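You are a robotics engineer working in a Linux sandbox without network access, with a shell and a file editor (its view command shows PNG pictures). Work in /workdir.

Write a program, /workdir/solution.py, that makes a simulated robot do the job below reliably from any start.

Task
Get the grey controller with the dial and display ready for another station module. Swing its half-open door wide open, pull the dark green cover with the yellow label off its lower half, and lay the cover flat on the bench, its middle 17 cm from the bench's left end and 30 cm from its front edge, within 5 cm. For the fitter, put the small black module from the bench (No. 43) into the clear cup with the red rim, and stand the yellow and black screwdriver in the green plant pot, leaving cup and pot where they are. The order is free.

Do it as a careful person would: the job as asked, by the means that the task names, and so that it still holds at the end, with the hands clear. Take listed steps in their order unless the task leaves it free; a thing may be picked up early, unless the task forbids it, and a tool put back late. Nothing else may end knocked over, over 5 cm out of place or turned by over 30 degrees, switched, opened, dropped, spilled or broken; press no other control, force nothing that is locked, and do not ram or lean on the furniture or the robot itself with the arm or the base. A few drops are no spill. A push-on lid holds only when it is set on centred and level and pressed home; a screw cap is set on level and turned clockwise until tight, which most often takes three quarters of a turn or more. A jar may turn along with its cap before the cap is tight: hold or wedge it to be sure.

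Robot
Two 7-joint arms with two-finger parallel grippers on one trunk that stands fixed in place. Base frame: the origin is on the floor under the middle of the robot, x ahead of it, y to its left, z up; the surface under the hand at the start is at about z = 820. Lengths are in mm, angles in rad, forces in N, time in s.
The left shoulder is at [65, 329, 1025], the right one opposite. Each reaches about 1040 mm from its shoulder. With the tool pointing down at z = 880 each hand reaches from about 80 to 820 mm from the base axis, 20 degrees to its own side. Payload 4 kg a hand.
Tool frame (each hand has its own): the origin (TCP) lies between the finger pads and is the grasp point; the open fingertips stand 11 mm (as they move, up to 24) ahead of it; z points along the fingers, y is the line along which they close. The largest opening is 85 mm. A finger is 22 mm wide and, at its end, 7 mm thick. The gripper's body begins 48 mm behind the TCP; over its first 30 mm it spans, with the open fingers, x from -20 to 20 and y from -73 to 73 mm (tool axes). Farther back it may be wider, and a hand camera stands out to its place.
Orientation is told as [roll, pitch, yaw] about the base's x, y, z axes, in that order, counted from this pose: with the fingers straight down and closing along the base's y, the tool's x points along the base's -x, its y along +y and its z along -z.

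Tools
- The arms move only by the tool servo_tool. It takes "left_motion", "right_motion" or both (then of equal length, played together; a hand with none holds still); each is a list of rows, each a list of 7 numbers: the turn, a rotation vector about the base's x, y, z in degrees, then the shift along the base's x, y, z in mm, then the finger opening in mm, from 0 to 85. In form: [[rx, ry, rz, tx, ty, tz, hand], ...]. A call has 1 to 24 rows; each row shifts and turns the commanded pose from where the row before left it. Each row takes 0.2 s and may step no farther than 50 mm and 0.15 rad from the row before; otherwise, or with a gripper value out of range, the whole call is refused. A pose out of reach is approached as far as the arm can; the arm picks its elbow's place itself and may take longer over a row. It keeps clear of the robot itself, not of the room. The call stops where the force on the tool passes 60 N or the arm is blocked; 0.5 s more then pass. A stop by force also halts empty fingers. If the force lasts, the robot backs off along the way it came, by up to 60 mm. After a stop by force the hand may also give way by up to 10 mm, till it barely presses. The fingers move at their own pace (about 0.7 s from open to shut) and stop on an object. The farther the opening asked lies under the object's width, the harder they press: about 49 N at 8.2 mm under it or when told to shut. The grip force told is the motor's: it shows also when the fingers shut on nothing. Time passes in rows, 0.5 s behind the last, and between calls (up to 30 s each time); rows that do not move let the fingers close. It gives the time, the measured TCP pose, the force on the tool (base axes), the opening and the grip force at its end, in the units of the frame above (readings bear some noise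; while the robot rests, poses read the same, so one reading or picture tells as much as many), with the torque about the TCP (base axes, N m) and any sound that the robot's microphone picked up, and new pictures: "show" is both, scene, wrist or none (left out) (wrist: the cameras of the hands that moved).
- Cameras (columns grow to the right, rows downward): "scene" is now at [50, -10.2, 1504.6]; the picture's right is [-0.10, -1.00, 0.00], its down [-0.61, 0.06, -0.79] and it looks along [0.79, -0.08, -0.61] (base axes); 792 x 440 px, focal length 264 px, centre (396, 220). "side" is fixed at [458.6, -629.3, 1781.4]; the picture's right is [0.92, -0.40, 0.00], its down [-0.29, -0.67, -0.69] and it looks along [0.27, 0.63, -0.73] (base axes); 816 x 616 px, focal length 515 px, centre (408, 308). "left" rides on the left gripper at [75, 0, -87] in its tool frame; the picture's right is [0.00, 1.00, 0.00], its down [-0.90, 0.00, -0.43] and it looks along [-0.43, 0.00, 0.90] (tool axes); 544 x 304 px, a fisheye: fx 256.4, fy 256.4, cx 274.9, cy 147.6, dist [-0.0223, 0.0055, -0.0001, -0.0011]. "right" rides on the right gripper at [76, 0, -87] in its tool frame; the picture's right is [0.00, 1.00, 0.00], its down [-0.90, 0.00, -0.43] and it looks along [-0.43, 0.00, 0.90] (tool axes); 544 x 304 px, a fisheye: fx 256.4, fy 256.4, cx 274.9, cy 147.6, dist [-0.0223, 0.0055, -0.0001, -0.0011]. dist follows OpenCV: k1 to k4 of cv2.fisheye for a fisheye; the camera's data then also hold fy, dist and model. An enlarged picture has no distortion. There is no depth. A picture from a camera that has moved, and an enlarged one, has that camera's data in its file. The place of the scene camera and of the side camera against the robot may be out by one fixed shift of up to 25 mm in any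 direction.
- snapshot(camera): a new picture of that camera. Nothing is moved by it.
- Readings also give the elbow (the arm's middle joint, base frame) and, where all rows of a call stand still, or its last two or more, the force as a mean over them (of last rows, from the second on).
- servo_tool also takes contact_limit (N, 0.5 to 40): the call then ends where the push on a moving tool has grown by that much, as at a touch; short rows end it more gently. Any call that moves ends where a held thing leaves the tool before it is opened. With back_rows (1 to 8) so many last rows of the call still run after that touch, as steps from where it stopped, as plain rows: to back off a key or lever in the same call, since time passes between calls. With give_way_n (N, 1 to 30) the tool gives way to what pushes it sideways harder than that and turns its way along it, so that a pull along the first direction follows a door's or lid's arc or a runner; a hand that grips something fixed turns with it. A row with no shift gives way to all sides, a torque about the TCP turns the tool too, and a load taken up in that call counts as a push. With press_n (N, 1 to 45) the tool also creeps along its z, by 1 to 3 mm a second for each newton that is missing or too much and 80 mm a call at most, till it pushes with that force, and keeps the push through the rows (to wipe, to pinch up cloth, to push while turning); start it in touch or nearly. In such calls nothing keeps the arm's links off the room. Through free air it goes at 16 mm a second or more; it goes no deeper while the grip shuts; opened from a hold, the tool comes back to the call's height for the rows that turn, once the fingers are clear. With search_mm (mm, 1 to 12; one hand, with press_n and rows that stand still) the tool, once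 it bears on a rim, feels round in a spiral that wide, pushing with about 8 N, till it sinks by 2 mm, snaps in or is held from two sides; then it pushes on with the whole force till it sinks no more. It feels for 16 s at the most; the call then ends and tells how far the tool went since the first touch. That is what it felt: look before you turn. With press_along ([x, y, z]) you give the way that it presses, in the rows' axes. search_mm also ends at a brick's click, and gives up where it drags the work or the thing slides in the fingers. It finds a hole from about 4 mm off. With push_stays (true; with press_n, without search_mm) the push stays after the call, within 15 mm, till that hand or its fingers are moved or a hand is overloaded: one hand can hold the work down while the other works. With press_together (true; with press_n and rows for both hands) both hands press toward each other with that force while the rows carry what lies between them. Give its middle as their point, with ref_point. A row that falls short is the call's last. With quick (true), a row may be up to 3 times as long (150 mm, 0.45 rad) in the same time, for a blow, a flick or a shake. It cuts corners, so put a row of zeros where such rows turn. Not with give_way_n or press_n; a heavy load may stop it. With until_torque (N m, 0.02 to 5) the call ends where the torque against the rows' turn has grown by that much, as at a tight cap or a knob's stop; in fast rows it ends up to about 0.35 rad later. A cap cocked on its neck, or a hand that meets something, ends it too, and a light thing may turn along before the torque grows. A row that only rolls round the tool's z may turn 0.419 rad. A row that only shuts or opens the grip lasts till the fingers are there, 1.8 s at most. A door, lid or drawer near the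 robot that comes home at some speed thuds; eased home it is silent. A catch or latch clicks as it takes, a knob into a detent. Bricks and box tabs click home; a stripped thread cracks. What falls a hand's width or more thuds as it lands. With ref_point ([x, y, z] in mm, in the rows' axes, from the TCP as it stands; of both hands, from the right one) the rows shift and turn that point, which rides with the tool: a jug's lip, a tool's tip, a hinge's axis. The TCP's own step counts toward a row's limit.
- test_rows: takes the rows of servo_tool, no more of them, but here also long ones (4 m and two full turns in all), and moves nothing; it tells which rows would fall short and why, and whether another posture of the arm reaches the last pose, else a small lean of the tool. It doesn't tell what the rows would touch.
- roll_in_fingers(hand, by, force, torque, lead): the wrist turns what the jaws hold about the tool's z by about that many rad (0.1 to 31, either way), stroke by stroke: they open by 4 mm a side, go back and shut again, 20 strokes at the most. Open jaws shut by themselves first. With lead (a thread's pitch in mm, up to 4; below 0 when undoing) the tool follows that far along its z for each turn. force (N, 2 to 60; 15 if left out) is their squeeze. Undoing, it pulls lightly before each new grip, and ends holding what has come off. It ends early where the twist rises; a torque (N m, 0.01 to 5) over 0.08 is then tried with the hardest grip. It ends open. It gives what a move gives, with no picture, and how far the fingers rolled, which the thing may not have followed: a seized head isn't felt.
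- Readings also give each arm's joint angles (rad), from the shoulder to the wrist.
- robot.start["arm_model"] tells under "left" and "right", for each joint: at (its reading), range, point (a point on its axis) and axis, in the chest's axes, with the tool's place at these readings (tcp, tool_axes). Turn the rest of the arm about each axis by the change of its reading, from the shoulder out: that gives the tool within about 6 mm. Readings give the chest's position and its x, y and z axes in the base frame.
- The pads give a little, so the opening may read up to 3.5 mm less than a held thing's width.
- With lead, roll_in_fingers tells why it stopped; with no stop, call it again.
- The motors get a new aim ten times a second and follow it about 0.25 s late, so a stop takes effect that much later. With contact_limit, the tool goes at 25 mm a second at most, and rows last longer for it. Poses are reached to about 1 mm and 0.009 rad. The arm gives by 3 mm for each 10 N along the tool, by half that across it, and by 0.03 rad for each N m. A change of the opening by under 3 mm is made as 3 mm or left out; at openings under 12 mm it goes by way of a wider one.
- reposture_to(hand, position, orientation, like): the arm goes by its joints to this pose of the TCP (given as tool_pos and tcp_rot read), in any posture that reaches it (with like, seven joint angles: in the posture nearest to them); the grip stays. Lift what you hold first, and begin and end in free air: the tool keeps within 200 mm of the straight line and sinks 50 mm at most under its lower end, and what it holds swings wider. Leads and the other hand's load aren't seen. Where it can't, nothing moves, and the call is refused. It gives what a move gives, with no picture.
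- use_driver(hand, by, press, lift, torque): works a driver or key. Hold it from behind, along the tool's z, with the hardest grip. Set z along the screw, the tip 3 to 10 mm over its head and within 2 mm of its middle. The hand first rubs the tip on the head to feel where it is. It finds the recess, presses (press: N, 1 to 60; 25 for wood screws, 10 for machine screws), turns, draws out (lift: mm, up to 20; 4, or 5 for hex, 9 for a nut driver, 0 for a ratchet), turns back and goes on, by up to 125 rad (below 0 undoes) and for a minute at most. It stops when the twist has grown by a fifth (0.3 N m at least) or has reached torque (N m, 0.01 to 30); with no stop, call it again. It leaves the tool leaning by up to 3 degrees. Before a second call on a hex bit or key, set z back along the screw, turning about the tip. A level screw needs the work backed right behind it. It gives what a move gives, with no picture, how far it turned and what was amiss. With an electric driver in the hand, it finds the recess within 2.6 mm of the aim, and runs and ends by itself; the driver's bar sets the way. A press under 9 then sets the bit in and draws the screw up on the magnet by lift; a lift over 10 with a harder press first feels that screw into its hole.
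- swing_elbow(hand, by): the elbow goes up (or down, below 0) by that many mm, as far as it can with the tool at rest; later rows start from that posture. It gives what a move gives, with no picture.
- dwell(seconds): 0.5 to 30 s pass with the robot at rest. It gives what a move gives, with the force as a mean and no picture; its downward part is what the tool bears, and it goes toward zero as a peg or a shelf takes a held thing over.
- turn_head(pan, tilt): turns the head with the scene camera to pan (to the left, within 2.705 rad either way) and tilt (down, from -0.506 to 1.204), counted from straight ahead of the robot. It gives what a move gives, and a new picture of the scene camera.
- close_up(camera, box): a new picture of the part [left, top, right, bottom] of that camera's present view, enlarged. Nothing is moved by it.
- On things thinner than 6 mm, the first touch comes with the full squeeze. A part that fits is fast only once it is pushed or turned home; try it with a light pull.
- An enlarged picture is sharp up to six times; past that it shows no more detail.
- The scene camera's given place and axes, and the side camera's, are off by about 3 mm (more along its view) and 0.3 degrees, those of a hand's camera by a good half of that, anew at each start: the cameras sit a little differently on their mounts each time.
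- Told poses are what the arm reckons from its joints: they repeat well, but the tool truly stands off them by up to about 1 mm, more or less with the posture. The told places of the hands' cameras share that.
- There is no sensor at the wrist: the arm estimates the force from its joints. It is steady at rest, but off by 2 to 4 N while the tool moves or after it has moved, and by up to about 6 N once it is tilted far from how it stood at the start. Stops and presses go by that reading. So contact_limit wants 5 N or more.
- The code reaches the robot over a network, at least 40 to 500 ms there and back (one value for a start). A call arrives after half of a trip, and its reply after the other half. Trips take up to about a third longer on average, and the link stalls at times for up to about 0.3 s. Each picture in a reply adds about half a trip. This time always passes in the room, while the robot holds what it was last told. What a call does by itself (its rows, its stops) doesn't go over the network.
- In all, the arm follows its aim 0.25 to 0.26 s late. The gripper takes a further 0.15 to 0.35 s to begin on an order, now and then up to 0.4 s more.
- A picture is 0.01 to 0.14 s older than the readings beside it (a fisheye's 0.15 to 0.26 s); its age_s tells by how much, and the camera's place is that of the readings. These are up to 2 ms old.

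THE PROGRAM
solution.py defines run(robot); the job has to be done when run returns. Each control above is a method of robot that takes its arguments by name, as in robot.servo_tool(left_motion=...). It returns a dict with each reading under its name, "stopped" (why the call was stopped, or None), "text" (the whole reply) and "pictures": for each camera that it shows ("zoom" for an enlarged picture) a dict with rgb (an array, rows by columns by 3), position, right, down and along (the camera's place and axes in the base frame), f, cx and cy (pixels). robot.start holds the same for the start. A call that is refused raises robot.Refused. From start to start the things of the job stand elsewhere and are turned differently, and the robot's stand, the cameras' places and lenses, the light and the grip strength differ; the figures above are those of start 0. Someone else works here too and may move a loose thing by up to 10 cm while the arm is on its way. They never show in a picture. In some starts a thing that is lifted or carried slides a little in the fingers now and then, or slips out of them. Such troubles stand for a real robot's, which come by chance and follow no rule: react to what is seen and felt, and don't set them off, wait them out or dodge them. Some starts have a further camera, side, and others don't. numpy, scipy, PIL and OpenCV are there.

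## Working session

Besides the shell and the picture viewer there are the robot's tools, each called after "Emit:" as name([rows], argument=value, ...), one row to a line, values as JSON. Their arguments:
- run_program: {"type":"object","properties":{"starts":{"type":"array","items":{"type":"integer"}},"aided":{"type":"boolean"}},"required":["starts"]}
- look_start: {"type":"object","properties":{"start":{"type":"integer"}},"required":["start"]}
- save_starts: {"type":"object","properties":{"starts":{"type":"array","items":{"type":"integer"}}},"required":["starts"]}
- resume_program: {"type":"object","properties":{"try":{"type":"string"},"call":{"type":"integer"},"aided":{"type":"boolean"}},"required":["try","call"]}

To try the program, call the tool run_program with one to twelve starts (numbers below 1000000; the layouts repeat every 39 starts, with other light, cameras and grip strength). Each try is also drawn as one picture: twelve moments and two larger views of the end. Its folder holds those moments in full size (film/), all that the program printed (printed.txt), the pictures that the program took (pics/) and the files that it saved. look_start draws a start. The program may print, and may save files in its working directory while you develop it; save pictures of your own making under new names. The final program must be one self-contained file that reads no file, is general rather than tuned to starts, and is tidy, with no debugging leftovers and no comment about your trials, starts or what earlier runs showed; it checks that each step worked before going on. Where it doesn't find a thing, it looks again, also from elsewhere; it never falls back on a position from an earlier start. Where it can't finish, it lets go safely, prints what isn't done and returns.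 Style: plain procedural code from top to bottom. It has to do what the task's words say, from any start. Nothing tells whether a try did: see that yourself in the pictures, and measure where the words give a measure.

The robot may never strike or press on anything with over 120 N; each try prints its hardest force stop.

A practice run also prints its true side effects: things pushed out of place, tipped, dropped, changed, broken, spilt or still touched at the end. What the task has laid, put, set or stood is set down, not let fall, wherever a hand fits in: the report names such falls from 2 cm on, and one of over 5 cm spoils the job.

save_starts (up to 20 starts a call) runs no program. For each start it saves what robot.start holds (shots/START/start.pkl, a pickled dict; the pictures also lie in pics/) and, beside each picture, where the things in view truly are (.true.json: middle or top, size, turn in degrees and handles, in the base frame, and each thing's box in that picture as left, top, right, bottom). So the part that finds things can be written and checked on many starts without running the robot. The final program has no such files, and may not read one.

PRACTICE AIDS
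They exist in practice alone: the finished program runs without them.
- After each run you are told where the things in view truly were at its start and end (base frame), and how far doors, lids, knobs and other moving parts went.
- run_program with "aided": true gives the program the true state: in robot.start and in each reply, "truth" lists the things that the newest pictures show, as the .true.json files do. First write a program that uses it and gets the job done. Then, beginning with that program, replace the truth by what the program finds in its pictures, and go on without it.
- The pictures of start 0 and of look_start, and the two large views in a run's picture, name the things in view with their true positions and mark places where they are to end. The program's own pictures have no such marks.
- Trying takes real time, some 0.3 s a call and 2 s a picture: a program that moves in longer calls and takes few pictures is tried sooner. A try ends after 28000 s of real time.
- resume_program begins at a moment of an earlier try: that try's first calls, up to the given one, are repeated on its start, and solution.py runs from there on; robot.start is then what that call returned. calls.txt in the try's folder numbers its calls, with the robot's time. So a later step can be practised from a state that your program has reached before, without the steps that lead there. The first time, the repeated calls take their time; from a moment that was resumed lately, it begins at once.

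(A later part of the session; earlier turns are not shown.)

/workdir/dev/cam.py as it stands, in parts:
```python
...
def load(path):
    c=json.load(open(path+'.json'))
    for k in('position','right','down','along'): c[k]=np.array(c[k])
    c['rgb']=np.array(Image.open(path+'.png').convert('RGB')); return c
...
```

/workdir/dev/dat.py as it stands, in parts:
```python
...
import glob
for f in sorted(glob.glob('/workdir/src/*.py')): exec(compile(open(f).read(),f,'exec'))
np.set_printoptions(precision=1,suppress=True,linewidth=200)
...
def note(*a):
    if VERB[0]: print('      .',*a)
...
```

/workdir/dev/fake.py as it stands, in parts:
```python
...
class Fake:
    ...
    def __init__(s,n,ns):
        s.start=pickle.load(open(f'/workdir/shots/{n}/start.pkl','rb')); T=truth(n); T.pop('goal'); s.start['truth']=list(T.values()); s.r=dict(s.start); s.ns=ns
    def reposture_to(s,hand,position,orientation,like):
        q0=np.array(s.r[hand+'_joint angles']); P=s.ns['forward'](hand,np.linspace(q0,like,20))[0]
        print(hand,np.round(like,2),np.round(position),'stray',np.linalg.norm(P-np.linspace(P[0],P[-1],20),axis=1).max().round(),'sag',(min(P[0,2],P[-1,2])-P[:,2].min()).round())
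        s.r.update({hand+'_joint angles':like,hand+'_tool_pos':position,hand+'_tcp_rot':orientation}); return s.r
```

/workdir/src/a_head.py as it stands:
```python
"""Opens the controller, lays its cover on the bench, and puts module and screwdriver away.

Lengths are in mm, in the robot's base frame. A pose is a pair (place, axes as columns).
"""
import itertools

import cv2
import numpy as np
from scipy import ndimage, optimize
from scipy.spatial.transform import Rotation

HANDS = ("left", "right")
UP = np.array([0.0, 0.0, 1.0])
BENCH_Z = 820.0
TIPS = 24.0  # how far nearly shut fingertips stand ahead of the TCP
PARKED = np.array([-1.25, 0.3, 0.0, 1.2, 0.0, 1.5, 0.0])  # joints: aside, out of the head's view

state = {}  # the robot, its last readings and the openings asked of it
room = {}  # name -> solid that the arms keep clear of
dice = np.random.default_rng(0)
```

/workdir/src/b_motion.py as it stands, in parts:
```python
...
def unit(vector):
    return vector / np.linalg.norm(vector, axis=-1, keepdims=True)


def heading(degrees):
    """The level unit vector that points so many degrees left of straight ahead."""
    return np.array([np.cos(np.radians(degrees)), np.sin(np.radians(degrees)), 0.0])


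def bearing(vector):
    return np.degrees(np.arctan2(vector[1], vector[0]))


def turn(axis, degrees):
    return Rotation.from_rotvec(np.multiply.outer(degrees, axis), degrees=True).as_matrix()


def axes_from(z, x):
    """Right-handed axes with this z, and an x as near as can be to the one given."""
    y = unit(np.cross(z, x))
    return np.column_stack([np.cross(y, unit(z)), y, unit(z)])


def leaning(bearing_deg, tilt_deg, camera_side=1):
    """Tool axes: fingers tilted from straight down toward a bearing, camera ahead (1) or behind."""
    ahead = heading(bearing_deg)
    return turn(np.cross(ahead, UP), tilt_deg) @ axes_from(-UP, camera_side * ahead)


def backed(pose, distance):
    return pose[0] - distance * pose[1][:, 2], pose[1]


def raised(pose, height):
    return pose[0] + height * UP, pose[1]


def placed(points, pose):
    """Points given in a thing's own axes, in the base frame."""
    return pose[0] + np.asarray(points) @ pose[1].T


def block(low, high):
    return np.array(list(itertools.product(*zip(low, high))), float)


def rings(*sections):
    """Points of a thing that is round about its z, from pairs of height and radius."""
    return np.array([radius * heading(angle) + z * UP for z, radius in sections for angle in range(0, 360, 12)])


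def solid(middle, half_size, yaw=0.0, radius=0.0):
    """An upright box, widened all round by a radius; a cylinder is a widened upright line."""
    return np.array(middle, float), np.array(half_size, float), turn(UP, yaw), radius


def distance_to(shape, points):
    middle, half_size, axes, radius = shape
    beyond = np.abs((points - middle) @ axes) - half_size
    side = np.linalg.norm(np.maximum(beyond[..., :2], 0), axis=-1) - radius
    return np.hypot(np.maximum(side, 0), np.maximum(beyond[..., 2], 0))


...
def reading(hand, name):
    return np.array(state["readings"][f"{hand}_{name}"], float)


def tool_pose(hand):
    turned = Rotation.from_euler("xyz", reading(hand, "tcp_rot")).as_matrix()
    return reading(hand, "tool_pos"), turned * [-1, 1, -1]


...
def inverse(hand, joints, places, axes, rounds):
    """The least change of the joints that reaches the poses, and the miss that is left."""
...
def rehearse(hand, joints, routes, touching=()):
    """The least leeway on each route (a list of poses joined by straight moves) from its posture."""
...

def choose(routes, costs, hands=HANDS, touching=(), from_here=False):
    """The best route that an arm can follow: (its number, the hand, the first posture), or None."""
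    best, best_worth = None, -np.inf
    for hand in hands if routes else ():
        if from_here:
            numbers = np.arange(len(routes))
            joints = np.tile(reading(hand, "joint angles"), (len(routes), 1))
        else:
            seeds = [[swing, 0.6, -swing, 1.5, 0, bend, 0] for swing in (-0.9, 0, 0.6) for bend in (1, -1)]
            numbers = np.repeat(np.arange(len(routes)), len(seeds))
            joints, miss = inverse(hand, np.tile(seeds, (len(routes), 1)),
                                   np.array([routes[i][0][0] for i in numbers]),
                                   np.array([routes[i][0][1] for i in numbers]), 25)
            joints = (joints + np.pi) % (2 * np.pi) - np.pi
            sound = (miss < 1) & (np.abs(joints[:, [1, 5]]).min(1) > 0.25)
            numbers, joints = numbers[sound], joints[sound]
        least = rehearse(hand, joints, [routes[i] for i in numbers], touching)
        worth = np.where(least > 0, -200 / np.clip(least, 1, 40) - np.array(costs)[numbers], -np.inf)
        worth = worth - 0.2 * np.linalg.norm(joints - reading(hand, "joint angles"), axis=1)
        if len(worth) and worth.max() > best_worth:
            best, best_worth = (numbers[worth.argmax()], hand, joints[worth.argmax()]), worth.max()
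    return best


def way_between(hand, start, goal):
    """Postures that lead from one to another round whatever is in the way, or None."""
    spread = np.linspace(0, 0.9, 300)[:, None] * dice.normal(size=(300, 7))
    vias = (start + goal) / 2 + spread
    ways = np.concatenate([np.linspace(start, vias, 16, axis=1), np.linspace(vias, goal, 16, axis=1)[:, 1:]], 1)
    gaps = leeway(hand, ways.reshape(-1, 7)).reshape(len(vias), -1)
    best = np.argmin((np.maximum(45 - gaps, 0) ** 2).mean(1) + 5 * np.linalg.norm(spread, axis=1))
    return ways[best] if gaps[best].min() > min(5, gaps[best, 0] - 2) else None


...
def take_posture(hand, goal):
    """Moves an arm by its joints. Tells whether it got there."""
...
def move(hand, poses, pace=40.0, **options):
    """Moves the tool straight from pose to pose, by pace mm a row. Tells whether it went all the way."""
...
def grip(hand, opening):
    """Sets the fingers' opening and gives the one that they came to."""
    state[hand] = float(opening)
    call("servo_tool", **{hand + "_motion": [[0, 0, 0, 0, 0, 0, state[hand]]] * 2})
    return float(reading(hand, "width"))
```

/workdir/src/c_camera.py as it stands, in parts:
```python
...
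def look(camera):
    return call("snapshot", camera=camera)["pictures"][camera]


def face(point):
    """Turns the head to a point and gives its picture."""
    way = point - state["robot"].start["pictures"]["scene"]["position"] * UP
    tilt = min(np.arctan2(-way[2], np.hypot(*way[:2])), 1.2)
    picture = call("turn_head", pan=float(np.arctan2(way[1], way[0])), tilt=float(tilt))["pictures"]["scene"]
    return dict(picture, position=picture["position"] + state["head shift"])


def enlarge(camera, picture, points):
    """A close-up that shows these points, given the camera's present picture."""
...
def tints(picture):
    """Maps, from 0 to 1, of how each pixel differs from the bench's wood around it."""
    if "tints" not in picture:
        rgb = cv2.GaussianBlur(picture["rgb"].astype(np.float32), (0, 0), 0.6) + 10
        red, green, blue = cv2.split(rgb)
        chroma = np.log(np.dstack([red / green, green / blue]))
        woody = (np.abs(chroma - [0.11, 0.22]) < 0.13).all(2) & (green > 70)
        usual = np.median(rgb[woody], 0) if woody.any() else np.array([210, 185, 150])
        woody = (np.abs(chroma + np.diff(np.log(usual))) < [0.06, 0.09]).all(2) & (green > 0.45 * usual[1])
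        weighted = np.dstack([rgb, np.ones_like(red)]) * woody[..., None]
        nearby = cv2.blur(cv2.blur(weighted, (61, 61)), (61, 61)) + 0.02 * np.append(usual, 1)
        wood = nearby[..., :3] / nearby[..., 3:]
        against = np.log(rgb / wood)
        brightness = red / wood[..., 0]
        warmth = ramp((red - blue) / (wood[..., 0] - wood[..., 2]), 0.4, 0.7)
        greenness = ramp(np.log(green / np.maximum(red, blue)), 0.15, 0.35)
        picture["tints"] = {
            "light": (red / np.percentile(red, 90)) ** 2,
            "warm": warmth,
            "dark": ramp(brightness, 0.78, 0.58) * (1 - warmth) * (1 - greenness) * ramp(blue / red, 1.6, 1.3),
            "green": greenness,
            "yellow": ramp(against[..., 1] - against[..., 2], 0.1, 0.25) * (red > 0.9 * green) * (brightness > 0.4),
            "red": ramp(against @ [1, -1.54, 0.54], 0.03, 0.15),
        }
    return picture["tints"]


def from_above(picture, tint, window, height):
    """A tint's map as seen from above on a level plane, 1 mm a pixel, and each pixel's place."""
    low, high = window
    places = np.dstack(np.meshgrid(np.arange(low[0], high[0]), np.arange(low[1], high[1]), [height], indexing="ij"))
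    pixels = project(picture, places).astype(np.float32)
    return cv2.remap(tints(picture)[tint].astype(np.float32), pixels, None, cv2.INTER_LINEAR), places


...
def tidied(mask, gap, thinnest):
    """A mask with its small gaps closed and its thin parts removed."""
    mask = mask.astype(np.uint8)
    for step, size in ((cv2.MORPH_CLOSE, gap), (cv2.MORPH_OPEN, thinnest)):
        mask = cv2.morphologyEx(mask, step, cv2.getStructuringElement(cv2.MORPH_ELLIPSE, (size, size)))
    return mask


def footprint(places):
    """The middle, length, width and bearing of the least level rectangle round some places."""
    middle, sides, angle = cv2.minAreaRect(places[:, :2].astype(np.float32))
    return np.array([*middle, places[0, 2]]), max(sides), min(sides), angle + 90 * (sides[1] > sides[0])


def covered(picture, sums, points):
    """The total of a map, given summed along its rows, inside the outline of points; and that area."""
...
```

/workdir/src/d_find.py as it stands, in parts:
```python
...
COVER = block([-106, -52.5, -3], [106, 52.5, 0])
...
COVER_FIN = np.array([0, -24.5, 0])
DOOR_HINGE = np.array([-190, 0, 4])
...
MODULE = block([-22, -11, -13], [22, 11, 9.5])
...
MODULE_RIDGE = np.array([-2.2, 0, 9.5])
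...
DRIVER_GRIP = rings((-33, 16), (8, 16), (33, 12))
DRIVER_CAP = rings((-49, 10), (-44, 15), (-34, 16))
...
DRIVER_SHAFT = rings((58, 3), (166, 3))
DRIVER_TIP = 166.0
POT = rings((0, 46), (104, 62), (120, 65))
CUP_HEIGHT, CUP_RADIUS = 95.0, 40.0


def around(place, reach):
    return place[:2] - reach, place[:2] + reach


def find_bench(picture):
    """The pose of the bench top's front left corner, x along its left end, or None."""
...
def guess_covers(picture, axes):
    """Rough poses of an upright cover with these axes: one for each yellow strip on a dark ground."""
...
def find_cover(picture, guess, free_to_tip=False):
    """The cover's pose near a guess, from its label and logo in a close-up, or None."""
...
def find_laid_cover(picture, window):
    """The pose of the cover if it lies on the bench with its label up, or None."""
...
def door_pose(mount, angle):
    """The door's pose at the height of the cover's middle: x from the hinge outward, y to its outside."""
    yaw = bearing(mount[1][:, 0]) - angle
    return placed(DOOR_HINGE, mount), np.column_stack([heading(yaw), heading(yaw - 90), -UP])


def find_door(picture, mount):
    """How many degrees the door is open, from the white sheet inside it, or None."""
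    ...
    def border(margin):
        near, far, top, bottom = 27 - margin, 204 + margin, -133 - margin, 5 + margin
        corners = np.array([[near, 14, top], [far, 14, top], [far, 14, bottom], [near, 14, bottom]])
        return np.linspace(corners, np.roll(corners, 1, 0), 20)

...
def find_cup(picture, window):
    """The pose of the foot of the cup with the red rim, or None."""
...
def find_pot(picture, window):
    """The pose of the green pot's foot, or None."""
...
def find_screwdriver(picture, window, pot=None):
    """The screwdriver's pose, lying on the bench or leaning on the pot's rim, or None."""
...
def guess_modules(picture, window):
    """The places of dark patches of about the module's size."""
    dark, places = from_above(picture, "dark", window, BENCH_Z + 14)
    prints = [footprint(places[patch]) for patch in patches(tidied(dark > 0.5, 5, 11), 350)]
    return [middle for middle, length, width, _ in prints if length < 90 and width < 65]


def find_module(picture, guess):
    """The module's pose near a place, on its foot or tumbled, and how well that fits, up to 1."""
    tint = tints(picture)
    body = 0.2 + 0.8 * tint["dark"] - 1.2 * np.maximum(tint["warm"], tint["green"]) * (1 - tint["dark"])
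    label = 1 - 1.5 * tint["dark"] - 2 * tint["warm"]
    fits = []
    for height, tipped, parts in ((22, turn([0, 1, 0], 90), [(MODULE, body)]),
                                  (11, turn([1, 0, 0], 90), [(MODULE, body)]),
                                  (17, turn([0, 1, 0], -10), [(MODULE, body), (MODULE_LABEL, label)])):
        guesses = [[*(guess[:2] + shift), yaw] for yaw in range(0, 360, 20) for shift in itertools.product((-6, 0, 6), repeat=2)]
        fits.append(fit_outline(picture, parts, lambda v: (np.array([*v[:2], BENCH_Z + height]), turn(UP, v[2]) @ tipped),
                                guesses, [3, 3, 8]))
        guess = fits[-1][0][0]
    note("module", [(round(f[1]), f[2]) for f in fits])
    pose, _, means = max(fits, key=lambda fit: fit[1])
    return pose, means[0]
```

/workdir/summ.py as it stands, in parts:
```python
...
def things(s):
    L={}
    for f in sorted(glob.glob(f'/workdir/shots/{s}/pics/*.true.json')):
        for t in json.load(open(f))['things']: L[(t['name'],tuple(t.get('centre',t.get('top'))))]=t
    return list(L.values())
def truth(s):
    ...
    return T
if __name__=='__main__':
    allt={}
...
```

```bash
cd /workdir; python3 - <<'E'
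p='src/d_find.py'; s=open(p).read()
s=s.replace('''        near, far, top, bottom = 27 - margin, 204 + margin, -133 - margin, 5 + margin
        corners = np.array([[near, 14, top], [far, 14, top], [far, 14, bottom], [near, 14, bottom]])
''','''        near, far, top, bottom = 25.5 - margin, 208 + margin, -130.5 - margin, 10 + margin
        corners = np.array([[near, 15, top], [far, 15, top], [far, 15, bottom], [near, 15, bottom]])
''')
a=s.index('    note("module"')
s=s[:a]+'''    pose, _, means = max(fits, key=lambda fit: fit[1])
    sums = np.cumsum(tint["dark"] + tint["yellow"], 1, dtype=float)
    (inside, area), (nearby, _) = (covered(picture, sums, placed(scale * MODULE, pose)) for scale in (1.1, 2))
    note("module", pose[0], [(round(f[1]), f[2]) for f in fits], round((nearby - inside) / area, 2))
    return pose, means[0] - (nearby - inside) / area
'''
open(p,'w').write(s)
p='src/b_motion.py'; s=open(p).read()
s=s.replace('''def block(low, high):''','''def compose(pose, inner):
    """A pose given in another pose's axes, in the base frame."""
    return placed(inner[0], pose), pose[1] @ inner[1]


def relative(pose, other):
    """Another pose in this pose's axes."""
    return (other[0] - pose[0]) @ pose[1], pose[1].T @ other[1]


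def block(low, high):''')
a=s.index('def choose('); b=s.index('def way_between')
s=s[:a]+'''def postures_for(hand, poses):
    """Postures in which an arm reaches poses: for each, the pose's number and the joint angles."""
    seeds = [[swing, 0.6, -swing, 1.5, 0, bend, 0] for swing in (-0.9, 0, 0.6) for bend in (1, -1)]
    numbers = np.repeat(np.arange(len(poses)), len(seeds))
    places, axes = (np.array(part)[numbers] for part in zip(*poses))
    joints, miss = inverse(hand, np.tile(seeds, (len(poses), 1)), places, axes, 25)
    joints = (joints + np.pi) % (2 * np.pi) - np.pi
    sound = (miss < 1) & (np.abs(joints[:, [1, 5]]).min(1) > 0.25)
    return numbers[sound], joints[sound]


def choose(options, touching=(), busy_hand=None):
    """Picks, from tuples that begin with a cost and a route, the best that an arm can follow.

    Gives the tuple, the hand and its first posture, or None. A busy hand goes on from where it is.
    """
    options = sorted(options, key=lambda option: option[0])
    best, least_cost = None, np.inf
    for first in range(0, len(options), 50):
        batch = options[first:first + 50]
        if batch[0][0] + 12 > least_cost:
            break
        for hand in [busy_hand] if busy_hand else HANDS:
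            now = reading(hand, "joint angles")
            if busy_hand:
                numbers, postures = np.arange(len(batch)), np.tile(now, (len(batch), 1))
            else:
                numbers, postures = postures_for(hand, [option[1][0] for option in batch])
            gaps = rehearse(hand, postures, [batch[number][1] for number in numbers], touching)
            for number, posture, gap in zip(numbers[gaps > 0], postures[gaps > 0], gaps[gaps > 0]):
                cost = batch[number][0] + 200 / min(gap, 40) + np.linalg.norm(posture - now)
                if cost < least_cost:
                    best, least_cost = (batch[number], hand, posture), cost
    note("choose", len(options), best and (best[1], round(best[0][0], 1), round(least_cost, 1), best[2]))
    return best


'''+s[b:]
open(p,'w').write(s)
p='src/a_head.py'; s=open(p).read()
s=s.replace('''room = {}''','''things = {}  # name -> pose in which a thing was last seen
room = {}''')
open(p,'w').write(s)
p='src/c_camera.py'; s=open(p).read()
s=s.replace('''            "warm": warmth,
''','''            "warm": warmth,
            "bare": (np.abs(against) < 0.3).all(2),
''')
open(p,'w').write(s)
E
cat > src/e_survey.py <<'E'


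# ---------------------------------------------------------------- looking round

def on_bench(from_front, from_left, height=0.0):
    return placed([from_front, -from_left, height], things["bench"])


def bench_yaw():
    return bearing(things["bench"][1][:, 0])


def work_area():
    """The part of the bench top within the arms' reach."""
    corner = things["bench"][0]
    return np.array([corner[0], -680]), np.array([870, corner[1] + 15])


def remember(name, pose):
    """Notes where a loose thing is, or with None that this isn't known."""
    things[name] = pose
    room.pop(name, None)
    if pose is not None:
        points = placed(SHAPES[name], pose)
        middle, length, width, yaw = footprint(points)
        middle[2], half_height = (points[:, 2].min() + points[:, 2].max()) / 2, np.ptp(points[:, 2]) / 2
        radius = 0 if name == "cover" else width / 2
        room[name] = solid(middle, [length / 2 - radius, width / 2 - radius, half_height], yaw, radius)


def remember_fixtures(door_angle, door_margin=25):
    """Notes the room that the bench, the board behind it and the controller's door take up."""
    door = door_pose(things["mount"], door_angle)
    room["bench"] = solid(on_bench(400, 800, -400), [400, 800, 400], bench_yaw())
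    room["board"] = solid(placed([450, 0, -90], things["mount"]), [105, 800, 400], bench_yaw())
    room["door"] = solid(placed([152, 0, -54], door), [155, door_margin, 125], bearing(door[1][:, 0]))


def park():
    """Takes both arms aside. Tells whether they got there."""
    def parked(hand):
        return np.abs(reading(hand, "joint angles") - PARKED).max() < 0.3

    for hand in 3 * HANDS:
        if not parked(hand) and not take_posture(hand, PARKED):
            move(hand, [raised(backed(tool_pose(hand), 40), 30)], 15)
    return all(map(parked, HANDS))


def reach(options, touching=()):
    """Brings an arm to the start of the best of some routes. Gives that option and the hand, or None."""
    choice = choose(options, touching)
    return choice[:2] if choice and take_posture(*choice[1:]) else None


def first_found(finds):
    return next((find for find in finds if find is not None), None)


def head_close_up(place, half_size):
    return enlarge("scene", face(place), place + block([-half_size] * 3, [half_size] * 3))


def look_for_bench():
    return first_found(find_bench(face(np.array([x, y, BENCH_Z]))) for x, y in ((450, 0), (350, 150), (350, -150)))


def look_for_mount():
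    """The pose of the cover on the controller, as the head sees it, or None."""
    axes = axes_from(-heading(bench_yaw()), heading(bench_yaw() - 90))
    for from_left in (320, 0, 700):
        place = on_bench(700, from_left, 400)
        picture = face(place)
        for guess in guess_covers(enlarge("scene", picture, place + block([0, -380, -220], [0, 380, 220])), axes):
            pose = find_cover(enlarge("scene", picture, placed(1.2 * COVER, guess)), guess)
            if pose is not None:
                return pose
    return None


def get_bearings():
    """Finds the bench, the controller and its door. Tells whether that worked."""
    room["trunk"] = solid([0, 0, 800], [0, 0, 800], radius=130)
    room["stand"] = solid([0, 0, 450], [140, 420, 450])
    room["bench"] = solid([900, 0, 480], [750, 2000, 480])
    room["board"] = solid([1060, 0, 1000], [500, 2000, 1000])
    park()
    things["bench"] = look_for_bench()
    things["mount"] = by_head = things["bench"] and look_for_mount()
    if by_head is None:
        return False
    remember_fixtures(80, door_margin=60)
    room["unseen"] = solid(on_bench(400, 800), [400, 800, 130], bench_yaw())
    for right, back in ((40, 220), (70, 260), (20, 190)):
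        viewpoint = placed([right, 0, back], by_head)
        there = reach((abs(way - 20) / 5, [(viewpoint, leaning(bench_yaw() + way, 100))]) for way in (10, 20, 30))
        if there:
            picture = look(there[1])
            by_hand = find_cover(enlarge(there[1], picture, placed(1.4 * COVER, by_head)), by_head)
            if by_hand is not None:
                # A hand's camera is placed more exactly than the head's.
                state["head shift"] = by_hand[0] - by_head[0]
                state["door angle"] = find_door(picture, by_hand)
                park()
                things["mount"], things["bench"] = by_hand, look_for_bench() or things["bench"]
                del room["unseen"]
                return True
        park()
    return False


def views():
    """Yields cameras and their pictures of the bench: the head's, then the hands' from several places."""
    yield "scene", face(np.array([480, -80, BENCH_Z]))
    for x, y in itertools.product((620, 380), (150, -250)):
        place = np.array([x, y, BENCH_Z])
        there = reach((tilt / 10, [backed((place, leaning(way, tilt)), 300)]) for way in (-30, 0, 30) for tilt in (10, 25, 40))
        if there:
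            yield there[1], look(there[1])
        park()


def look_for_module(camera, picture, overview):
    """The module's pose, from close-ups of what looks like it in an overview, or None."""
    rough = [find_module(overview, guess) for guess in guess_modules(overview, work_area())[:8]]
    fits = [find_module(enlarge(camera, picture, placed(2.5 * MODULE, pose)), pose[0]) for pose, fit in rough if fit > 0.2]
    pose, fit = max(fits, key=lambda pair: pair[1], default=(None, 0))
    return pose if fit > 0.4 else None


def survey(*names):
    """Finds cup, pot and the things named anew, with the arms aside."""
    park()
    missing = ["cup", "pot", *names]
    for camera, picture in views():
        overview = picture
        if camera == "scene":
            low, high = work_area()
            overview = enlarge(camera, picture, block([*low, BENCH_Z], [*high, BENCH_Z]))
            bare, places = from_above(overview, "bare", work_area(), BENCH_Z)
            state["free spots"] = places[::40, ::40][ndimage.distance_transform_edt(np.pad(tidied(bare > 0.5, 5, 1), 1))[1:-1:40, 1:-1:40] > 120]
        finders = {"cup": lambda: find_cup(overview, work_area()),
                   "pot": lambda: find_pot(overview, work_area()),
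                   "module": lambda: look_for_module(camera, picture, overview),
                   "screwdriver": lambda: find_screwdriver(overview, work_area(), things.get("pot")),
                   "cover": lambda: find_laid_cover(overview, work_area())}
        for name in list(missing):
            pose = finders[name]()
            if pose is not None:
                remember(name, pose)
                missing.remove(name)
        if not missing:
            break
    things.update(dict.fromkeys(missing))
    park()
E
cat > src/f_jobs.py <<'E'


# ---------------------------------------------------------------- taking and carrying

def holding(hand):
    return state[hand] == 0 and reading(hand, "width") > 2


def ease_to(hand, pose, distance, limit=8):
    """Goes to a pose, the last stretch slowly and only until a touch. Gives how far short it ended."""
    start = tool_pose(hand)[0]
    if move(hand, [(pose[0] + distance * unit(start - pose[0]), pose[1])], 20):
        move(hand, [pose], 4, contact_limit=limit)
    return np.linalg.norm(tool_pose(hand)[0] - pose[0])


def let_go(hand, opening, away):
    grip(hand, np.clip(reading(hand, "width") + 6, 12, opening))
    if opening > state[hand] + 3:
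        grip(hand, opening)
    move(hand, away, 15)


def downward(pose, height):
    """The poses for putting a thing down from above: over its place, at it, and away."""
    return [raised(pose, height), pose, backed(pose, 60), raised(backed(pose, 60), height - 60)]


def onto_free_spot(name, grasp):
    """Yields costs and routes for laying a thing down as it lay before, where both hands reach it."""
    place, axes = things[name]
    middle = (SHAPES[name].min(0) + SHAPES[name].max(0)) / 2
    for spot in sorted(state["free spots"], key=lambda spot: np.hypot(spot[0] - 430, spot[1]))[:6]:
        for yaw in range(-135, 181, 45):
            turned = turn(UP, yaw) @ axes
            laid = np.array([*(spot - turned @ middle)[:2], place[2]]), turned
            yield np.hypot(spot[0] - 430, spot[1]) / 30 + abs(yaw) / 45, downward(compose(laid, grasp), 170)


def approach(name, holds, endings, refind, touching):
    """Brings an open hand before a thing, such that it can go on to one of its endings, and looks again.

    Gives the hand, the grasp (the tool's pose in the thing's axes) and the poses for lifting, or None.
    """
    pose = things[name]

    def options(ends):
        return [(cost + more, [backed(hold, 110), hold, *lift, *ending], opening, lift)
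                for cost, hold, opening, lift in holds(pose) for more, ending in ends(relative(pose, hold))]

    choice = choose(options(endings), touching)
    if choice is None and pose[0][2] < BENCH_Z + 40:
        choice = choose(options(lambda grasp: onto_free_spot(name, grasp)), [name])
    if choice is None:
        return None
    (_, route, opening, lift), hand, posture = choice
    grip(hand, opening)
    seen = refind(hand, pose) if take_posture(hand, posture) else None
    if seen is None or np.linalg.norm(seen[0] - pose[0]) > 20 or np.abs(seen[1] - pose[1]).max() > 0.3:
        return None
    remember(name, seen)
    return hand, relative(pose, route[1]), [compose(seen, relative(pose, step)) for step in lift]


def pick_up(name, hand, grasp, lift, widths):
    """Takes a thing off the bench. Tells whether the hand has it."""
    opening, hold = state[hand], compose(things[name], grasp)
    if move(hand, [backed(hold, 60)], 20) and ease_to(hand, hold, 30) < 5 and widths[0] < grip(hand, 0) < widths[1]:
        del room[name]
        return move(hand, [raised(hold, 20)], 5) and move(hand, lift, 25) and holding(hand)
    let_go(hand, opening, [backed(hold, 110)])
    return False


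def carry_to(vessel, finder, hand, endings, touching=()):
    """Brings what a hand holds over the cup or pot, and checks its place. Gives the rest of the route, or None."""
    for _ in range(3):
        choice = choose(endings(), touching, hand)
        if choice is None or not move(hand, choice[0][1][:1], 25) or not holding(hand):
            return None
        before = things[vessel][0]
        window = around(before, 200)
        seen = finder(look(hand), window) if vessel == "cup" else None
        seen = seen or finder(head_close_up(before + 60 * UP, 150), window)
        if seen is None:
            return None
        remember(vessel, seen)
        if np.linalg.norm(seen[0] - before) < 15:
            return [(place + seen[0] - before, axes) for place, axes in choice[0][1]]
    return None


def put_aside(name, hand, grasp):
    """Sets a thing that is still in the hand back on the bench."""
    if holding(hand):
        back = downward(compose(things[name], grasp), 170)
        choice = choose([*onto_free_spot(name, grasp), (20, back)], busy_hand=hand)
        above, laid, *away = choice[0][1] if choice else back
        move(hand, [above], 25)
        ease_to(hand, raised(laid, -2), 40)
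        let_go(hand, reading(hand, "width") + 20, away)


def is_in(name, vessel, radius):
    """Whether a thing and its vessel were found, the thing's middle near the vessel's axis."""
    return bool(things[name] and things[vessel]) and np.linalg.norm((room[name][0] - things[vessel][0])[:2]) < radius


# ---------------------------------------------------------------- the door

def door_is_open():
    park()
    mount = things["mount"]
    angle = find_door(head_close_up(placed(DOOR_HINGE + [-60, 50, 60], mount), 170), mount) or state["door angle"]
    for from_right in (40, 100) if angle is None else ():
        viewpoint = placed([from_right, 0, 280], mount)
        there = angle is None and reach((0, [(viewpoint, leaning(bench_yaw() + way, 100))]) for way in (20, 35))
        if there:
            angle = find_door(look(there[1]), mount)
        park()
    state["door angle"] = angle
    note("door", angle)
    if angle is not None:
        remember_fixtures(angle)
    return angle is not None and angle > 150


def door_sweeps(first_angle):
    """Yields costs and routes on which shut fingertips push the door from inside, above its latch."""
    for roll, tilt, first, last in itertools.product((0, 45, 90), (90, 105), (30, 45), (10, 30)):
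        sweep = []
        for angle in np.linspace(first_angle, 161, 12):
            axes = leaning(bench_yaw() + np.interp(angle, [70, 160], [first, last]), tilt) @ turn(UP, roll)
            sweep.append(backed((placed([255, 12, -105], door_pose(things["mount"], angle)), axes), TIPS))
        yield (tilt - 90 + last - first + 45) / 15, [backed(sweep[0], 110), *sweep, backed(sweep[-1], 100)]


def open_door():
    choice = state["door angle"] and choose(door_sweeps(state["door angle"] - 17), ["door"])
    if choice:
        (_, route), hand, posture = choice
        grip(hand, 0)
        if take_posture(hand, posture) and move(hand, route[:2], 20):
            state["door angle"] = None
            if move(hand, route[2:-1], 12):
                remember_fixtures(160)
            move(hand, [backed(tool_pose(hand), 100)], 20)


# ---------------------------------------------------------------- the module

def module_is_in_cup():
    survey("module")
    return is_in("module", "cup", 30)


def module_holds(pose):
    """Yields costs, tool poses, openings and lifts: by the ridge if it is on top, else by the body."""
    axes = pose[1]
    for side, tilt in itertools.product((1, -1), (0, 10, -10, 20, -20)):
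        if axes[2, 2] > 0.9:
            spot, opening = placed(MODULE_RIDGE + [0, 0, 1.5], pose), 22
            tool = axes_from(-axes[:, 2], side * axes[:, 1])
        else:
            spot, opening = np.array([*pose[0][:2], placed(MODULE, pose)[:, 2].max() - 12]), 55
            tool = axes_from(-UP, side * axes[:, 0 if abs(axes[2, 0]) < 0.5 else 2])
        hold = backed((spot, tool @ turn([0, 1, 0], tilt)), TIPS + 0.16 * abs(tilt))
        yield tilt ** 2 / 15, hold, opening, [raised(hold, 150)]


def into_cup(grasp):
    """Yields costs and routes that take the fingers as deep into the cup as they fit."""
    mouth = things["cup"][0] + CUP_HEIGHT * UP
    outward = np.cross(unit((mouth - [65, 0, 0]) * [1, 1, 0]), UP)
    for yaw, tilt in itertools.product(range(-180, 180, 30), (0, 7, 14)):
        axes = turn(outward, tilt) @ leaning(yaw, 0)
        inside = mouth + (19 - 0.2 * tilt) * axes[:, 2] - 0.4 * tilt * np.cross(UP, outward), axes
        above = backed((mouth, turn(outward, tilt) @ axes), 100)
        yield tilt ** 2 / 15, [above, backed(inside, 80), inside]


def refind_module(hand, pose):
    seen, fit = find_module(enlarge(hand, look(hand), placed(2.5 * MODULE, pose)), pose[0])
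    return seen if fit > 0.3 else None


def put_module_in_cup():
    start = things["module"] and things["cup"] and approach("module", module_holds, into_cup, refind_module, ["module", "cup"])
    if not start:
        return
    hand, grasp, lift = start
    if pick_up("module", hand, grasp, lift, (2, 8) if state[hand] < 30 else (15, 42)):
        route = carry_to("cup", find_cup, hand, lambda: into_cup(grasp), ["cup"])
        if route and move(hand, route[1:2], 15):
            if ease_to(hand, route[2], 75, limit=6) < 15:
                let_go(hand, max(12, reading(hand, "width") + 6), [])
            move(hand, route[1::-1], 12)
    put_aside("module", hand, grasp)


# ---------------------------------------------------------------- the screwdriver

def screwdriver_is_in_pot():
    survey("screwdriver")
    return is_in("screwdriver", "pot", 65) and things["screwdriver"][1][2, 2] < -0.7


def screwdriver_holds(pose):
    """Yields costs, tool poses, openings and lifts for taking the lying screwdriver by its grip."""
    along = pose[1][:, 2]
    for side, tilt in itertools.product((1, -1), (20, 0, 35, -20)):
        clear_of_bench = (12.5 - 11 * abs(np.sin(np.radians(tilt)))) / np.cos(np.radians(tilt))
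        hold = backed((pose[0] + 6 * along, leaning(bearing(along), tilt, side)), TIPS - clear_of_bench)
        high = np.array([max(hold[0][0], 400), hold[0][1], BENCH_Z + 290]), hold[1]
        yield abs(tilt - 15) / 8, hold, 62, [raised(hold, 150), high]


def into_pot(grasp):
    """Yields costs and routes that set the tip on the pot's floor, the handle leaning toward its rim."""
    for way, roll in itertools.product(range(0, 360, 30), (0, 90, 180, 270)):
        axes = leaning(way, 22) @ turn(UP, roll)
        tip = things["pot"][0] + 4 * heading(way) + 2 * UP
        inside = compose(backed((tip, axes), DRIVER_TIP), grasp)
        fingers = inside[1][:, 2]
        if fingers[0] > -0.6 and fingers[2] < 0.2:
            away = backed(inside, 75)
            yield 2 * (roll % 180 > 0) + 1 - fingers[0], [raised(inside, 150), inside, away, raised(away, 80)]


def refind_screwdriver(hand, pose):
    return find_screwdriver(look(hand), around(pose[0], 100))


def stand_screwdriver_in_pot():
    start = things["screwdriver"] and things["pot"] and approach(
        "screwdriver", screwdriver_holds, into_pot, refind_screwdriver, ["screwdriver"])
    if not start:
        return
    hand, grasp, lift = start
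    if pick_up("screwdriver", hand, grasp, lift, (22, 40)):
        route = carry_to("pot", find_pot, hand, lambda: into_pot(grasp))
        if route and move(hand, route[:1], 15):
            if ease_to(hand, raised(route[1], -8), 55, limit=6) < 35:
                let_go(hand, 70, route[2:])
            else:
                move(hand, route[:1], 15)
    put_aside("screwdriver", hand, grasp)


# ---------------------------------------------------------------- the cover

def cover_goal():
    return on_bench(300, 170, 3)


def cover_is_laid():
    park()
    mount = things["mount"]
    if find_cover(head_close_up(mount[0], 100), mount) is not None:
        survey()
        remember("cover", mount)
        return False
    survey("cover")
    return bool(things["cover"]) and np.linalg.norm(things["cover"][0] - cover_goal()) < 42


def cover_holds(pose):
    """Yields costs, tool poses, openings and lifts for taking the cover by its fin."""
    for side in (1, -1):
        hold = backed((placed(COVER_FIN, pose), axes_from(-pose[1][:, 2], side * pose[1][:, 1])), TIPS + 1.5)
        yield 1 - side, hold, 30, [backed(hold, 140)]


def onto_goal(grasp):
    """Yields costs and routes that lay the cover at its goal, or beside it if that is clearer of things."""
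    outline = np.linspace(COVER[[1, 3, 7, 5]], COVER[[3, 7, 5, 1]], 12).reshape(-1, 3)
    for shift, yaw in itertools.product([np.zeros(3), *rings((0, 15), (0, 30))[::5]], range(-90, 91, 15)):
        laid = cover_goal() + shift, turn(UP, bench_yaw() - 90 + yaw)
        gap = min([distance_to(room[name], placed(outline, laid) * [1, 1, 0] + room[name][0] * UP).min()
                   for name in SHAPES if name in room and name != "cover"], default=np.inf)
        if gap > 0:
            yield abs(yaw) / 15 + np.linalg.norm(shift) / 2 + 2 * max(20 - gap, 0), downward(compose(laid, grasp), 230)


def refind_cover(hand, pose):
    picture = look(hand)
    return find_cover(enlarge(hand, picture, placed(COVER * [0.8, 1.3, 1] + [30, 0, 0], pose)), pose)


def lay_cover():
    start = things["cover"] and approach("cover", cover_holds, onto_goal, refind_cover, ["cover", "board"])
    if not start:
        return
    hand, grasp, _ = start
    hold = compose(things["cover"], grasp)
    if move(hand, [backed(hold, 60)], 20) and ease_to(hand, backed(hold, -8), 35, limit=6) < 16:
        push = max(-reading(hand, "ft_force") @ hold[1][:, 2], 0)
        move(hand, [backed(tool_pose(hand), 1.5 + 0.3 * push)], 5)
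        hold = tool_pose(hand)
        if 2 < grip(hand, 0) < 9:
            move(hand, [backed(hold, 30)], 3)
    if not holding(hand) or np.linalg.norm(tool_pose(hand)[0] - hold[0]) < 20:
        let_go(hand, 30, [backed(hold, 110)])
        return
    del room["cover"]
    move(hand, [backed(hold, 140)], 20)
    choice = holding(hand) and choose(onto_goal(grasp), busy_hand=hand)
    if choice:
        above, laid, *away = choice[0][1]
        if move(hand, [above], 25) and holding(hand):
            ease_to(hand, raised(laid, -2), 50, limit=20)
            let_go(hand, 30, away)


# ---------------------------------------------------------------- the job

STEPS = {
    "swing the door wide open": (door_is_open, open_door),
    "put the module into the cup": (module_is_in_cup, put_module_in_cup),
    "stand the screwdriver in the pot": (screwdriver_is_in_pot, stand_screwdriver_in_pot),
    "lay the cover on the bench": (cover_is_laid, lay_cover),
}


def see_to(is_done, attempt):
    """Attempts a step until it is seen to be done, a few times at most. Tells whether it is."""
    for _ in range(4):
        if is_done():
            return True
        attempt()
    return is_done()


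def run(robot):
    state.update({"robot": robot, "readings": dict(robot.start), "left": 85.0, "right": 85.0, "head shift": np.zeros(3)})
    undone = list(STEPS)
    if get_bearings():
        survey()
        undone = [step for step in undone if not see_to(*STEPS[step])]
    print("Not done: " + "; ".join(undone) if undone else "All done.")
E
python3 - <<'E'
p='/workdir/src/d_find.py'; s=open(p).read()
s=s.replace('''CUP_HEIGHT, CUP_RADIUS = 95.0, 40.0
''','''CUP_HEIGHT, CUP_RADIUS = 95.0, 40.0
SHAPES = {"cup": rings((0, 31), (CUP_HEIGHT, CUP_RADIUS)), "pot": POT, "module": MODULE, "cover": COVER,
          "screwdriver": np.vstack([DRIVER_CAP, DRIVER_GRIP, DRIVER_SHAFT])}
''')
open(p,'w').write(s)
E
python3 - <<'E'
import sys; sys.path.insert(0,'/workdir')
from summ import truth
T=truth(0)
for k in ('station module','flat screwdriver','terminal cover','controller door','catch cup','plastic plant pot'): print(T[k])
E
cat runs/008_start9/calls.txt | head -5; ls runs/008_start9 runs/008_start9/pics | head -30
```

```text
{'name': 'station module', 'centre': [713.0, -25.0, 837.0], 'size': [22.0, 44.0, 36.0], 'yaw': -82.0, 'tilt': 10, 'foot_top_z': [816.0, 858.0], 'box': [390, 369, 412, 391]}
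{'name': 'flat screwdriver', 'centre': [437.0, -43.0, 835.0], 'size': [214.0, 34.0, 31.0], 'yaw': 135.0, 'tilt': 0, 'foot_top_z': [820.0, 851.0], 'handles': [[480.0, -86.0, 835.0]], 'box': [239, 414, 330, 454]}
{'name': 'terminal cover', 'centre': [974.0, -130.0, 1224.0], 'size': [212.0, 105.0, 18.0], 'yaw': -90.0, 'tilt': 90, 'foot_top_z': [1171.0, 1276.0], 'handles': [[971.0, -128.0, 1200.0]], 'box': [528, 184, 612, 303]}
{'name': 'controller door', 'centre': [825.0, 49.0, 1277.0], 'handles': [[674.0, 18.0, 1210.0]], 'moves': 'turns', 'axis': [0.0, 0.0, -1.0], 'pivot': [976.0, 60.0, 1280.0], 'now': 80.0, 'shut_open': [0.0, 165.0], 'box': [360, 99, 519, 265]}
{'name': 'catch cup', 'centre': [663.0, -176.0, 868.0], 'size': [80.0, 78.0, 95.0], 'yaw': -84.0, 'tilt': 0, 'foot_top_z': [820.0, 915.0], 'box': [386, 406, 428, 462]}
{'name': 'plastic plant pot', 'centre': [546.0, -331.0, 880.0], 'size': [130.0, 130.0, 120.0], 'yaw': -71.0, 'tilt': 0, 'foot_top_z': [820.0, 940.0], 'box': [339, 479, 418, 571]}
1 9.1 s reposture_to
2 17.3 s reposture_to
3 19.2 s reposture_to
4 21.0 s turn_head
5 21.6 s close_up
runs/008_start9:
calls.txt
data.pkl
film
film.png
pics
printed.txt
solution.py

runs/008_start9/pics:
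000_left.json
000_left.png
000_right.json
000_right.png
000_scene.json
000_scene.png
000_side.json
000_side.png
006_scene.json
006_scene.png
007_zoom.json
007_zoom.png
008_scene.json
008_scene.png
009_zoom.json
009_zoom.png
010_zoom.json
010_zoom.png
011_zoom.json
011_zoom.png
```

```bash
cd /workdir/dev; cat > plan.py <<'E'
import sys,glob,time,pickle,numpy as np
sys.path.insert(0,'/workdir')
for f in sorted(glob.glob('/workdir/src/*.py')): exec(compile(open(f).read(),f,'exec'))
from summ import truth
np.set_printoptions(precision=1,suppress=True,linewidth=200)
LAST=[None]
def note(*a): LAST[0]=a
class Fake:
    class Refused(Exception): pass
    def __init__(s,n): s.start=pickle.load(open(f'/workdir/shots/{n}/start.pkl','rb')); s.r=dict(s.start); s.n=0
    def reposture_to(s,hand,position,orientation,like):
        s.n+=1; s.r.update({hand+'_joint angles':like,hand+'_tool_pos':position,hand+'_tcp_rot':orientation}); return s.r
def setup(n,jit=0):
    R=Fake(n); T=truth(n); rg=np.random.default_rng(n+jit)
    state.clear(); room.clear(); things.clear()
    state.update({"robot": R, "readings": dict(R.start), "left": 85.0, "right": 85.0, "head shift": np.zeros(3)})
    piv=np.array(T['controller door']['pivot']); G=np.array([piv[0]-386,piv[1]-40,820.])
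    room["trunk"] = solid([0, 0, 800], [0, 0, 800], radius=130)
    room["stand"] = solid([0, 0, 450], [140, 420, 450])
    room["bench"] = solid([900, 0, 480], [750, 2000, 480])
    room["board"] = solid([1060, 0, 1000], [500, 2000, 1000])
    ok=all([take_posture(h,PARKED) for h in HANDS])
    things['bench']=(G+[-300,170,0],np.eye(3)); things['mount']=(G+[390,-150,403.5],axes_from(-heading(0),heading(-90)))
    remember_fixtures(80)
    def J(): return heading(rg.uniform(0,360))*100*bool(jit)
    c=lambda k:np.array(T[k]['centre'])+J()
    remember('cup',(c('catch cup')*[1,1,0]+820*UP,np.eye(3))); remember('pot',(c('plastic plant pot')*[1,1,0]+820*UP,np.eye(3)))
    remember('module',(c('station module'),turn(UP,T['station module']['yaw']+90+bool(jit)*rg.uniform(-30,30))@turn([0,1,0],-10)))
    y=T['flat screwdriver']['yaw']; p=c('flat screwdriver')-59*heading(y); p[0]=max(p[0],G[0]-280); p[1]=min(p[1],G[1]+150); remember('screwdriver',(p,axes_from(heading(y),UP)))
    state['free spots']=np.array([[430,0,820.]])
    return ok,G
def tr(label,options,touching):
    t=time.time(); c=choose(options,touching); R=state['robot']; R.n=0
    if c is None: return f'{label} NONE {time.time()-t:.0f}s'
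    b=LAST[0][2]; dt=time.time()-t; a=take_posture(c[1],c[2]); k=R.n; a2=take_posture(c[1],PARKED)
    if not a2: R.reposture_to(c[1],0,0,PARKED); state['readings'].update(R.r)
    return f"{label} {b[0][0]} {b[1]:.0f}/{b[2]:.0f} n{k} {dt:.0f}s"+('' if a and a2 else ' NOWAY')
def opts(name,holds,ends):
    pose=things[name]
    return [(cost + more, [backed(hold, 110), hold, *lift, *ending], opening, lift) for cost, hold, opening, lift in holds(pose) for more, ending in ends(relative(pose, hold))]
if __name__=='__main__':
  jit=int(sys.argv[1])
  for n in eval(sys.argv[2]):
    try: ok,G=setup(n,jit)
    except KeyError as e: print(n,'no truth',e); continue
    o=[tr('door',door_sweeps(63),['door'])]; remember_fixtures(160)
    o.append(tr('mod',opts('module',module_holds,into_cup),['module','cup'])); del room['module']
    o.append(tr('sd',opts('screwdriver',screwdriver_holds,into_pot),['screwdriver'])); del room['screwdriver']
    remember('cover',things['mount']); o.append(tr('cov',opts('cover',cover_holds,onto_goal),['cover','board']))
    print(n,'' if ok else 'NOPARK',G[:2],' | '.join(o),flush=True)
E
export OMP_NUM_THREADS=1; (python3 plan.py 0 "range(0,20)" > /tmp/p1.txt 2>&1 & python3 plan.py 0 "range(20,39)" > /tmp/p2.txt 2>&1; wait); cat /tmp/p1.txt /tmp/p2.txt
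```

```text
/workdir/dev/plan.py:35: UserWarning: Gimbal lock detected. Setting third angle to zero since it is not possible to uniquely determine all angles.
  b=LAST[0][2]; dt=time.time()-t; a=take_posture(c[1],c[2]); k=R.n; a2=take_posture(c[1],PARKED)
0  [590.  20.] door l 3/12 n3 0s | mod r 7/15 n2 0s | sd r 1/9 n2 1s | cov r 1/11 n2 1s
1  [490.  70.] door l 2/16 n5 0s | mod l 0/7 n2 1s | sd l 2/13 n2 0s | cov r 3/12 n2 1s
2  [490. 120.] door l 2/12 n14 0s | mod l 0/7 n2 1s | sd r 1/9 n2 1s | cov r 0/9 n2 1s
3  [540. 170.] door l 3/11 n2 0s | mod l 0/7 n2 1s | sd r 1/10 n2 1s | cov l 0/9 n3 1s
4  [540. 120.] door l 2/11 n6 0s | mod r 10/19 n2 1s | sd l 1/13 n2 1s | cov l 0/9 n3 1s
5  [490. 120.] door l 2/12 n15 0s | mod l 0/7 n2 1s | sd r 1/10 n2 1s | cov l 1/10 n2 1s
6  [490. 170.] door l 2/12 n3 0s | mod l 3/12 n2 1s | sd r 2/18 n2 1s | cov l 0/9 n11 1s
7  [490. 120.] door l 2/12 n6 0s | mod l 0/7 n2 1s | sd r 2/12 n2 0s | cov r 0/9 n2 1s
8  [490. 120.] door l 2/12 n5 0s | mod l 0/7 n2 1s | sd l 1/9 n2 1s | cov r 0/9 n2 1s
9  [540. 170.] door l 3/11 n4 0s | mod l 13/21 n2 2s | sd r 1/10 n2 1s | cov l 0/9 n3 1s
10  [490. 120.] door l 2/12 n15 0s | mod l 3/10 n2 1s | sd l 2/12 n2 1s | cov r 0/9 n2 1s
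11  [490. 120.] door l 2/12 n9 0s | mod l 0/7 n2 1s | sd r 1/9 n2 1s | cov r 0/9 n2 1s
12  [490. 120.] door l 2/12 n3 0s | mod r 0/7 n2 1s | sd r 4/22 n2 1s | cov r 0/9 n2 1s
13  [540. 170.] door l 3/11 n4 0s | mod l 13/22 n2 2s | sd r 1/10 n2 1s | cov l 0/9 n4 1s
14  [540. 170.] door l 3/11 n3 0s | mod l 0/7 n2 1s | sd r 1/9 n2 1s | cov l 0/9 n2 1s
15  [490.  70.] door l 2/16 n5 0s | mod r 0/7 n2 1s | sd r 2/15 n2 1s | cov r 0/9 n2 1s
16  [490. 120.] door l 2/12 n12 0s | mod r 0/8 n2 1s | sd r 1/13 n1 0s | cov r 0/9 n2 1s
17  [490. 170.] door l 2/12 n10 0s | mod l 3/11 n2 1s | sd l 2/12 n2 0s | cov l 0/9 n2 1s
18  [540. 270.] door l 2/10 n3 0s | mod l 3/10 n1 1s | sd l 1/10 n1 0s | cov l 0/9 n2 1s
19  [490. 120.] door l 2/12 n14 0s | mod r 3/10 n2 1s | sd r 1/9 n2 1s | cov r 0/9 n2 1s
/workdir/dev/plan.py:35: UserWarning: Gimbal lock detected. Setting third angle to zero since it is not possible to uniquely determine all angles.
  b=LAST[0][2]; dt=time.time()-t; a=take_posture(c[1],c[2]); k=R.n; a2=take_posture(c[1],PARKED)
20  [490. 120.] door l 2/12 n5 0s | mod l 0/7 n2 1s | sd r 1/8 n2 1s | cov r 0/9 n2 1s
21  [490.  70.] door l 2/16 n5 0s | mod r 0/7 n2 1s | sd r 1/9 n2 1s | cov r 0/9 n2 1s
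22  [490. 120.] door l 2/12 n14 0s | mod r 0/7 n2 1s | sd r 2/19 n2 1s | cov r 0/9 n2 1s
23  [490.  70.] door l 2/16 n3 0s | mod r 0/7 n2 1s | sd r 1/9 n1 0s | cov r 0/9 n2 1s
24  [540. 170.] door l 3/11 n13 0s | mod l 13/21 n2 2s | sd l 2/11 n2 0s | cov l 0/9 n2 1s
25  [590. 220.] door l 2/10 n8 0s | mod l 0/7 n2 1s | sd l 1/11 n2 1s | cov l 0/9 n2 0s
26  [490. 120.] door l 2/12 n3 0s | mod l 0/7 n2 1s | sd r 1/9 n2 1s | cov r 0/9 n2 1s
27  [540. 170.] door l 3/11 n13 0s | mod r 40/48 n2 4s | sd r 1/12 n2 1s | cov l 0/9 n2 1s
28  [490. 120.] door l 2/12 n5 0s | mod r 0/7 n2 1s | sd r 1/10 n2 1s | cov r 0/9 n2 1s
29  [490. 220.] door l 2/11 n4 0s | mod l 0/7 n2 1s | sd l 1/9 n2 1s | cov l 0/9 n2 1s
30  [490. 170.] door l 2/12 n3 0s | mod r 7/14 n2 1s | sd l 1/10 n2 1s | cov l 0/9 n2 1s
31  [540. 170.] door l 3/11 n2 0s | mod l 13/32 n2 2s | sd r 1/10 n1 0s | cov l 0/9 n2 1s
32  [540. 120.] door l 2/11 n3 0s | mod l 3/11 n2 1s | sd r 2/12 n2 0s | cov l 0/9 n3 1s
33  [490.  70.] door l 2/16 n6 0s | mod r 0/7 n2 1s | sd r 1/10 n2 1s | cov r 0/9 n2 1s
34  [490. 120.] door l 2/12 n3 0s | mod r 0/7 n2 1s | sd l 2/11 n2 1s | cov r 0/9 n2 1s
35  [590. 120.] door l 2/10 n3 0s | mod l 3/13 n2 1s | sd r 1/10 n2 0s | cov l 0/9 n2 1s
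36  [490. 170.] door l 2/12 n4 0s | mod l 0/7 n2 1s | sd l 2/13 n2 0s | cov l 0/9 n2 1s
37  [540. 170.] door l 3/11 n9 0s | mod l 0/7 n2 1s | sd r 2/12 n2 1s | cov l 0/9 n2 1s
38  [490. 170.] door l 2/12 n3 0s | mod l 0/7 n2 1s | sd l 2/13 n2 0s | cov l 0/9 n6 1s
```

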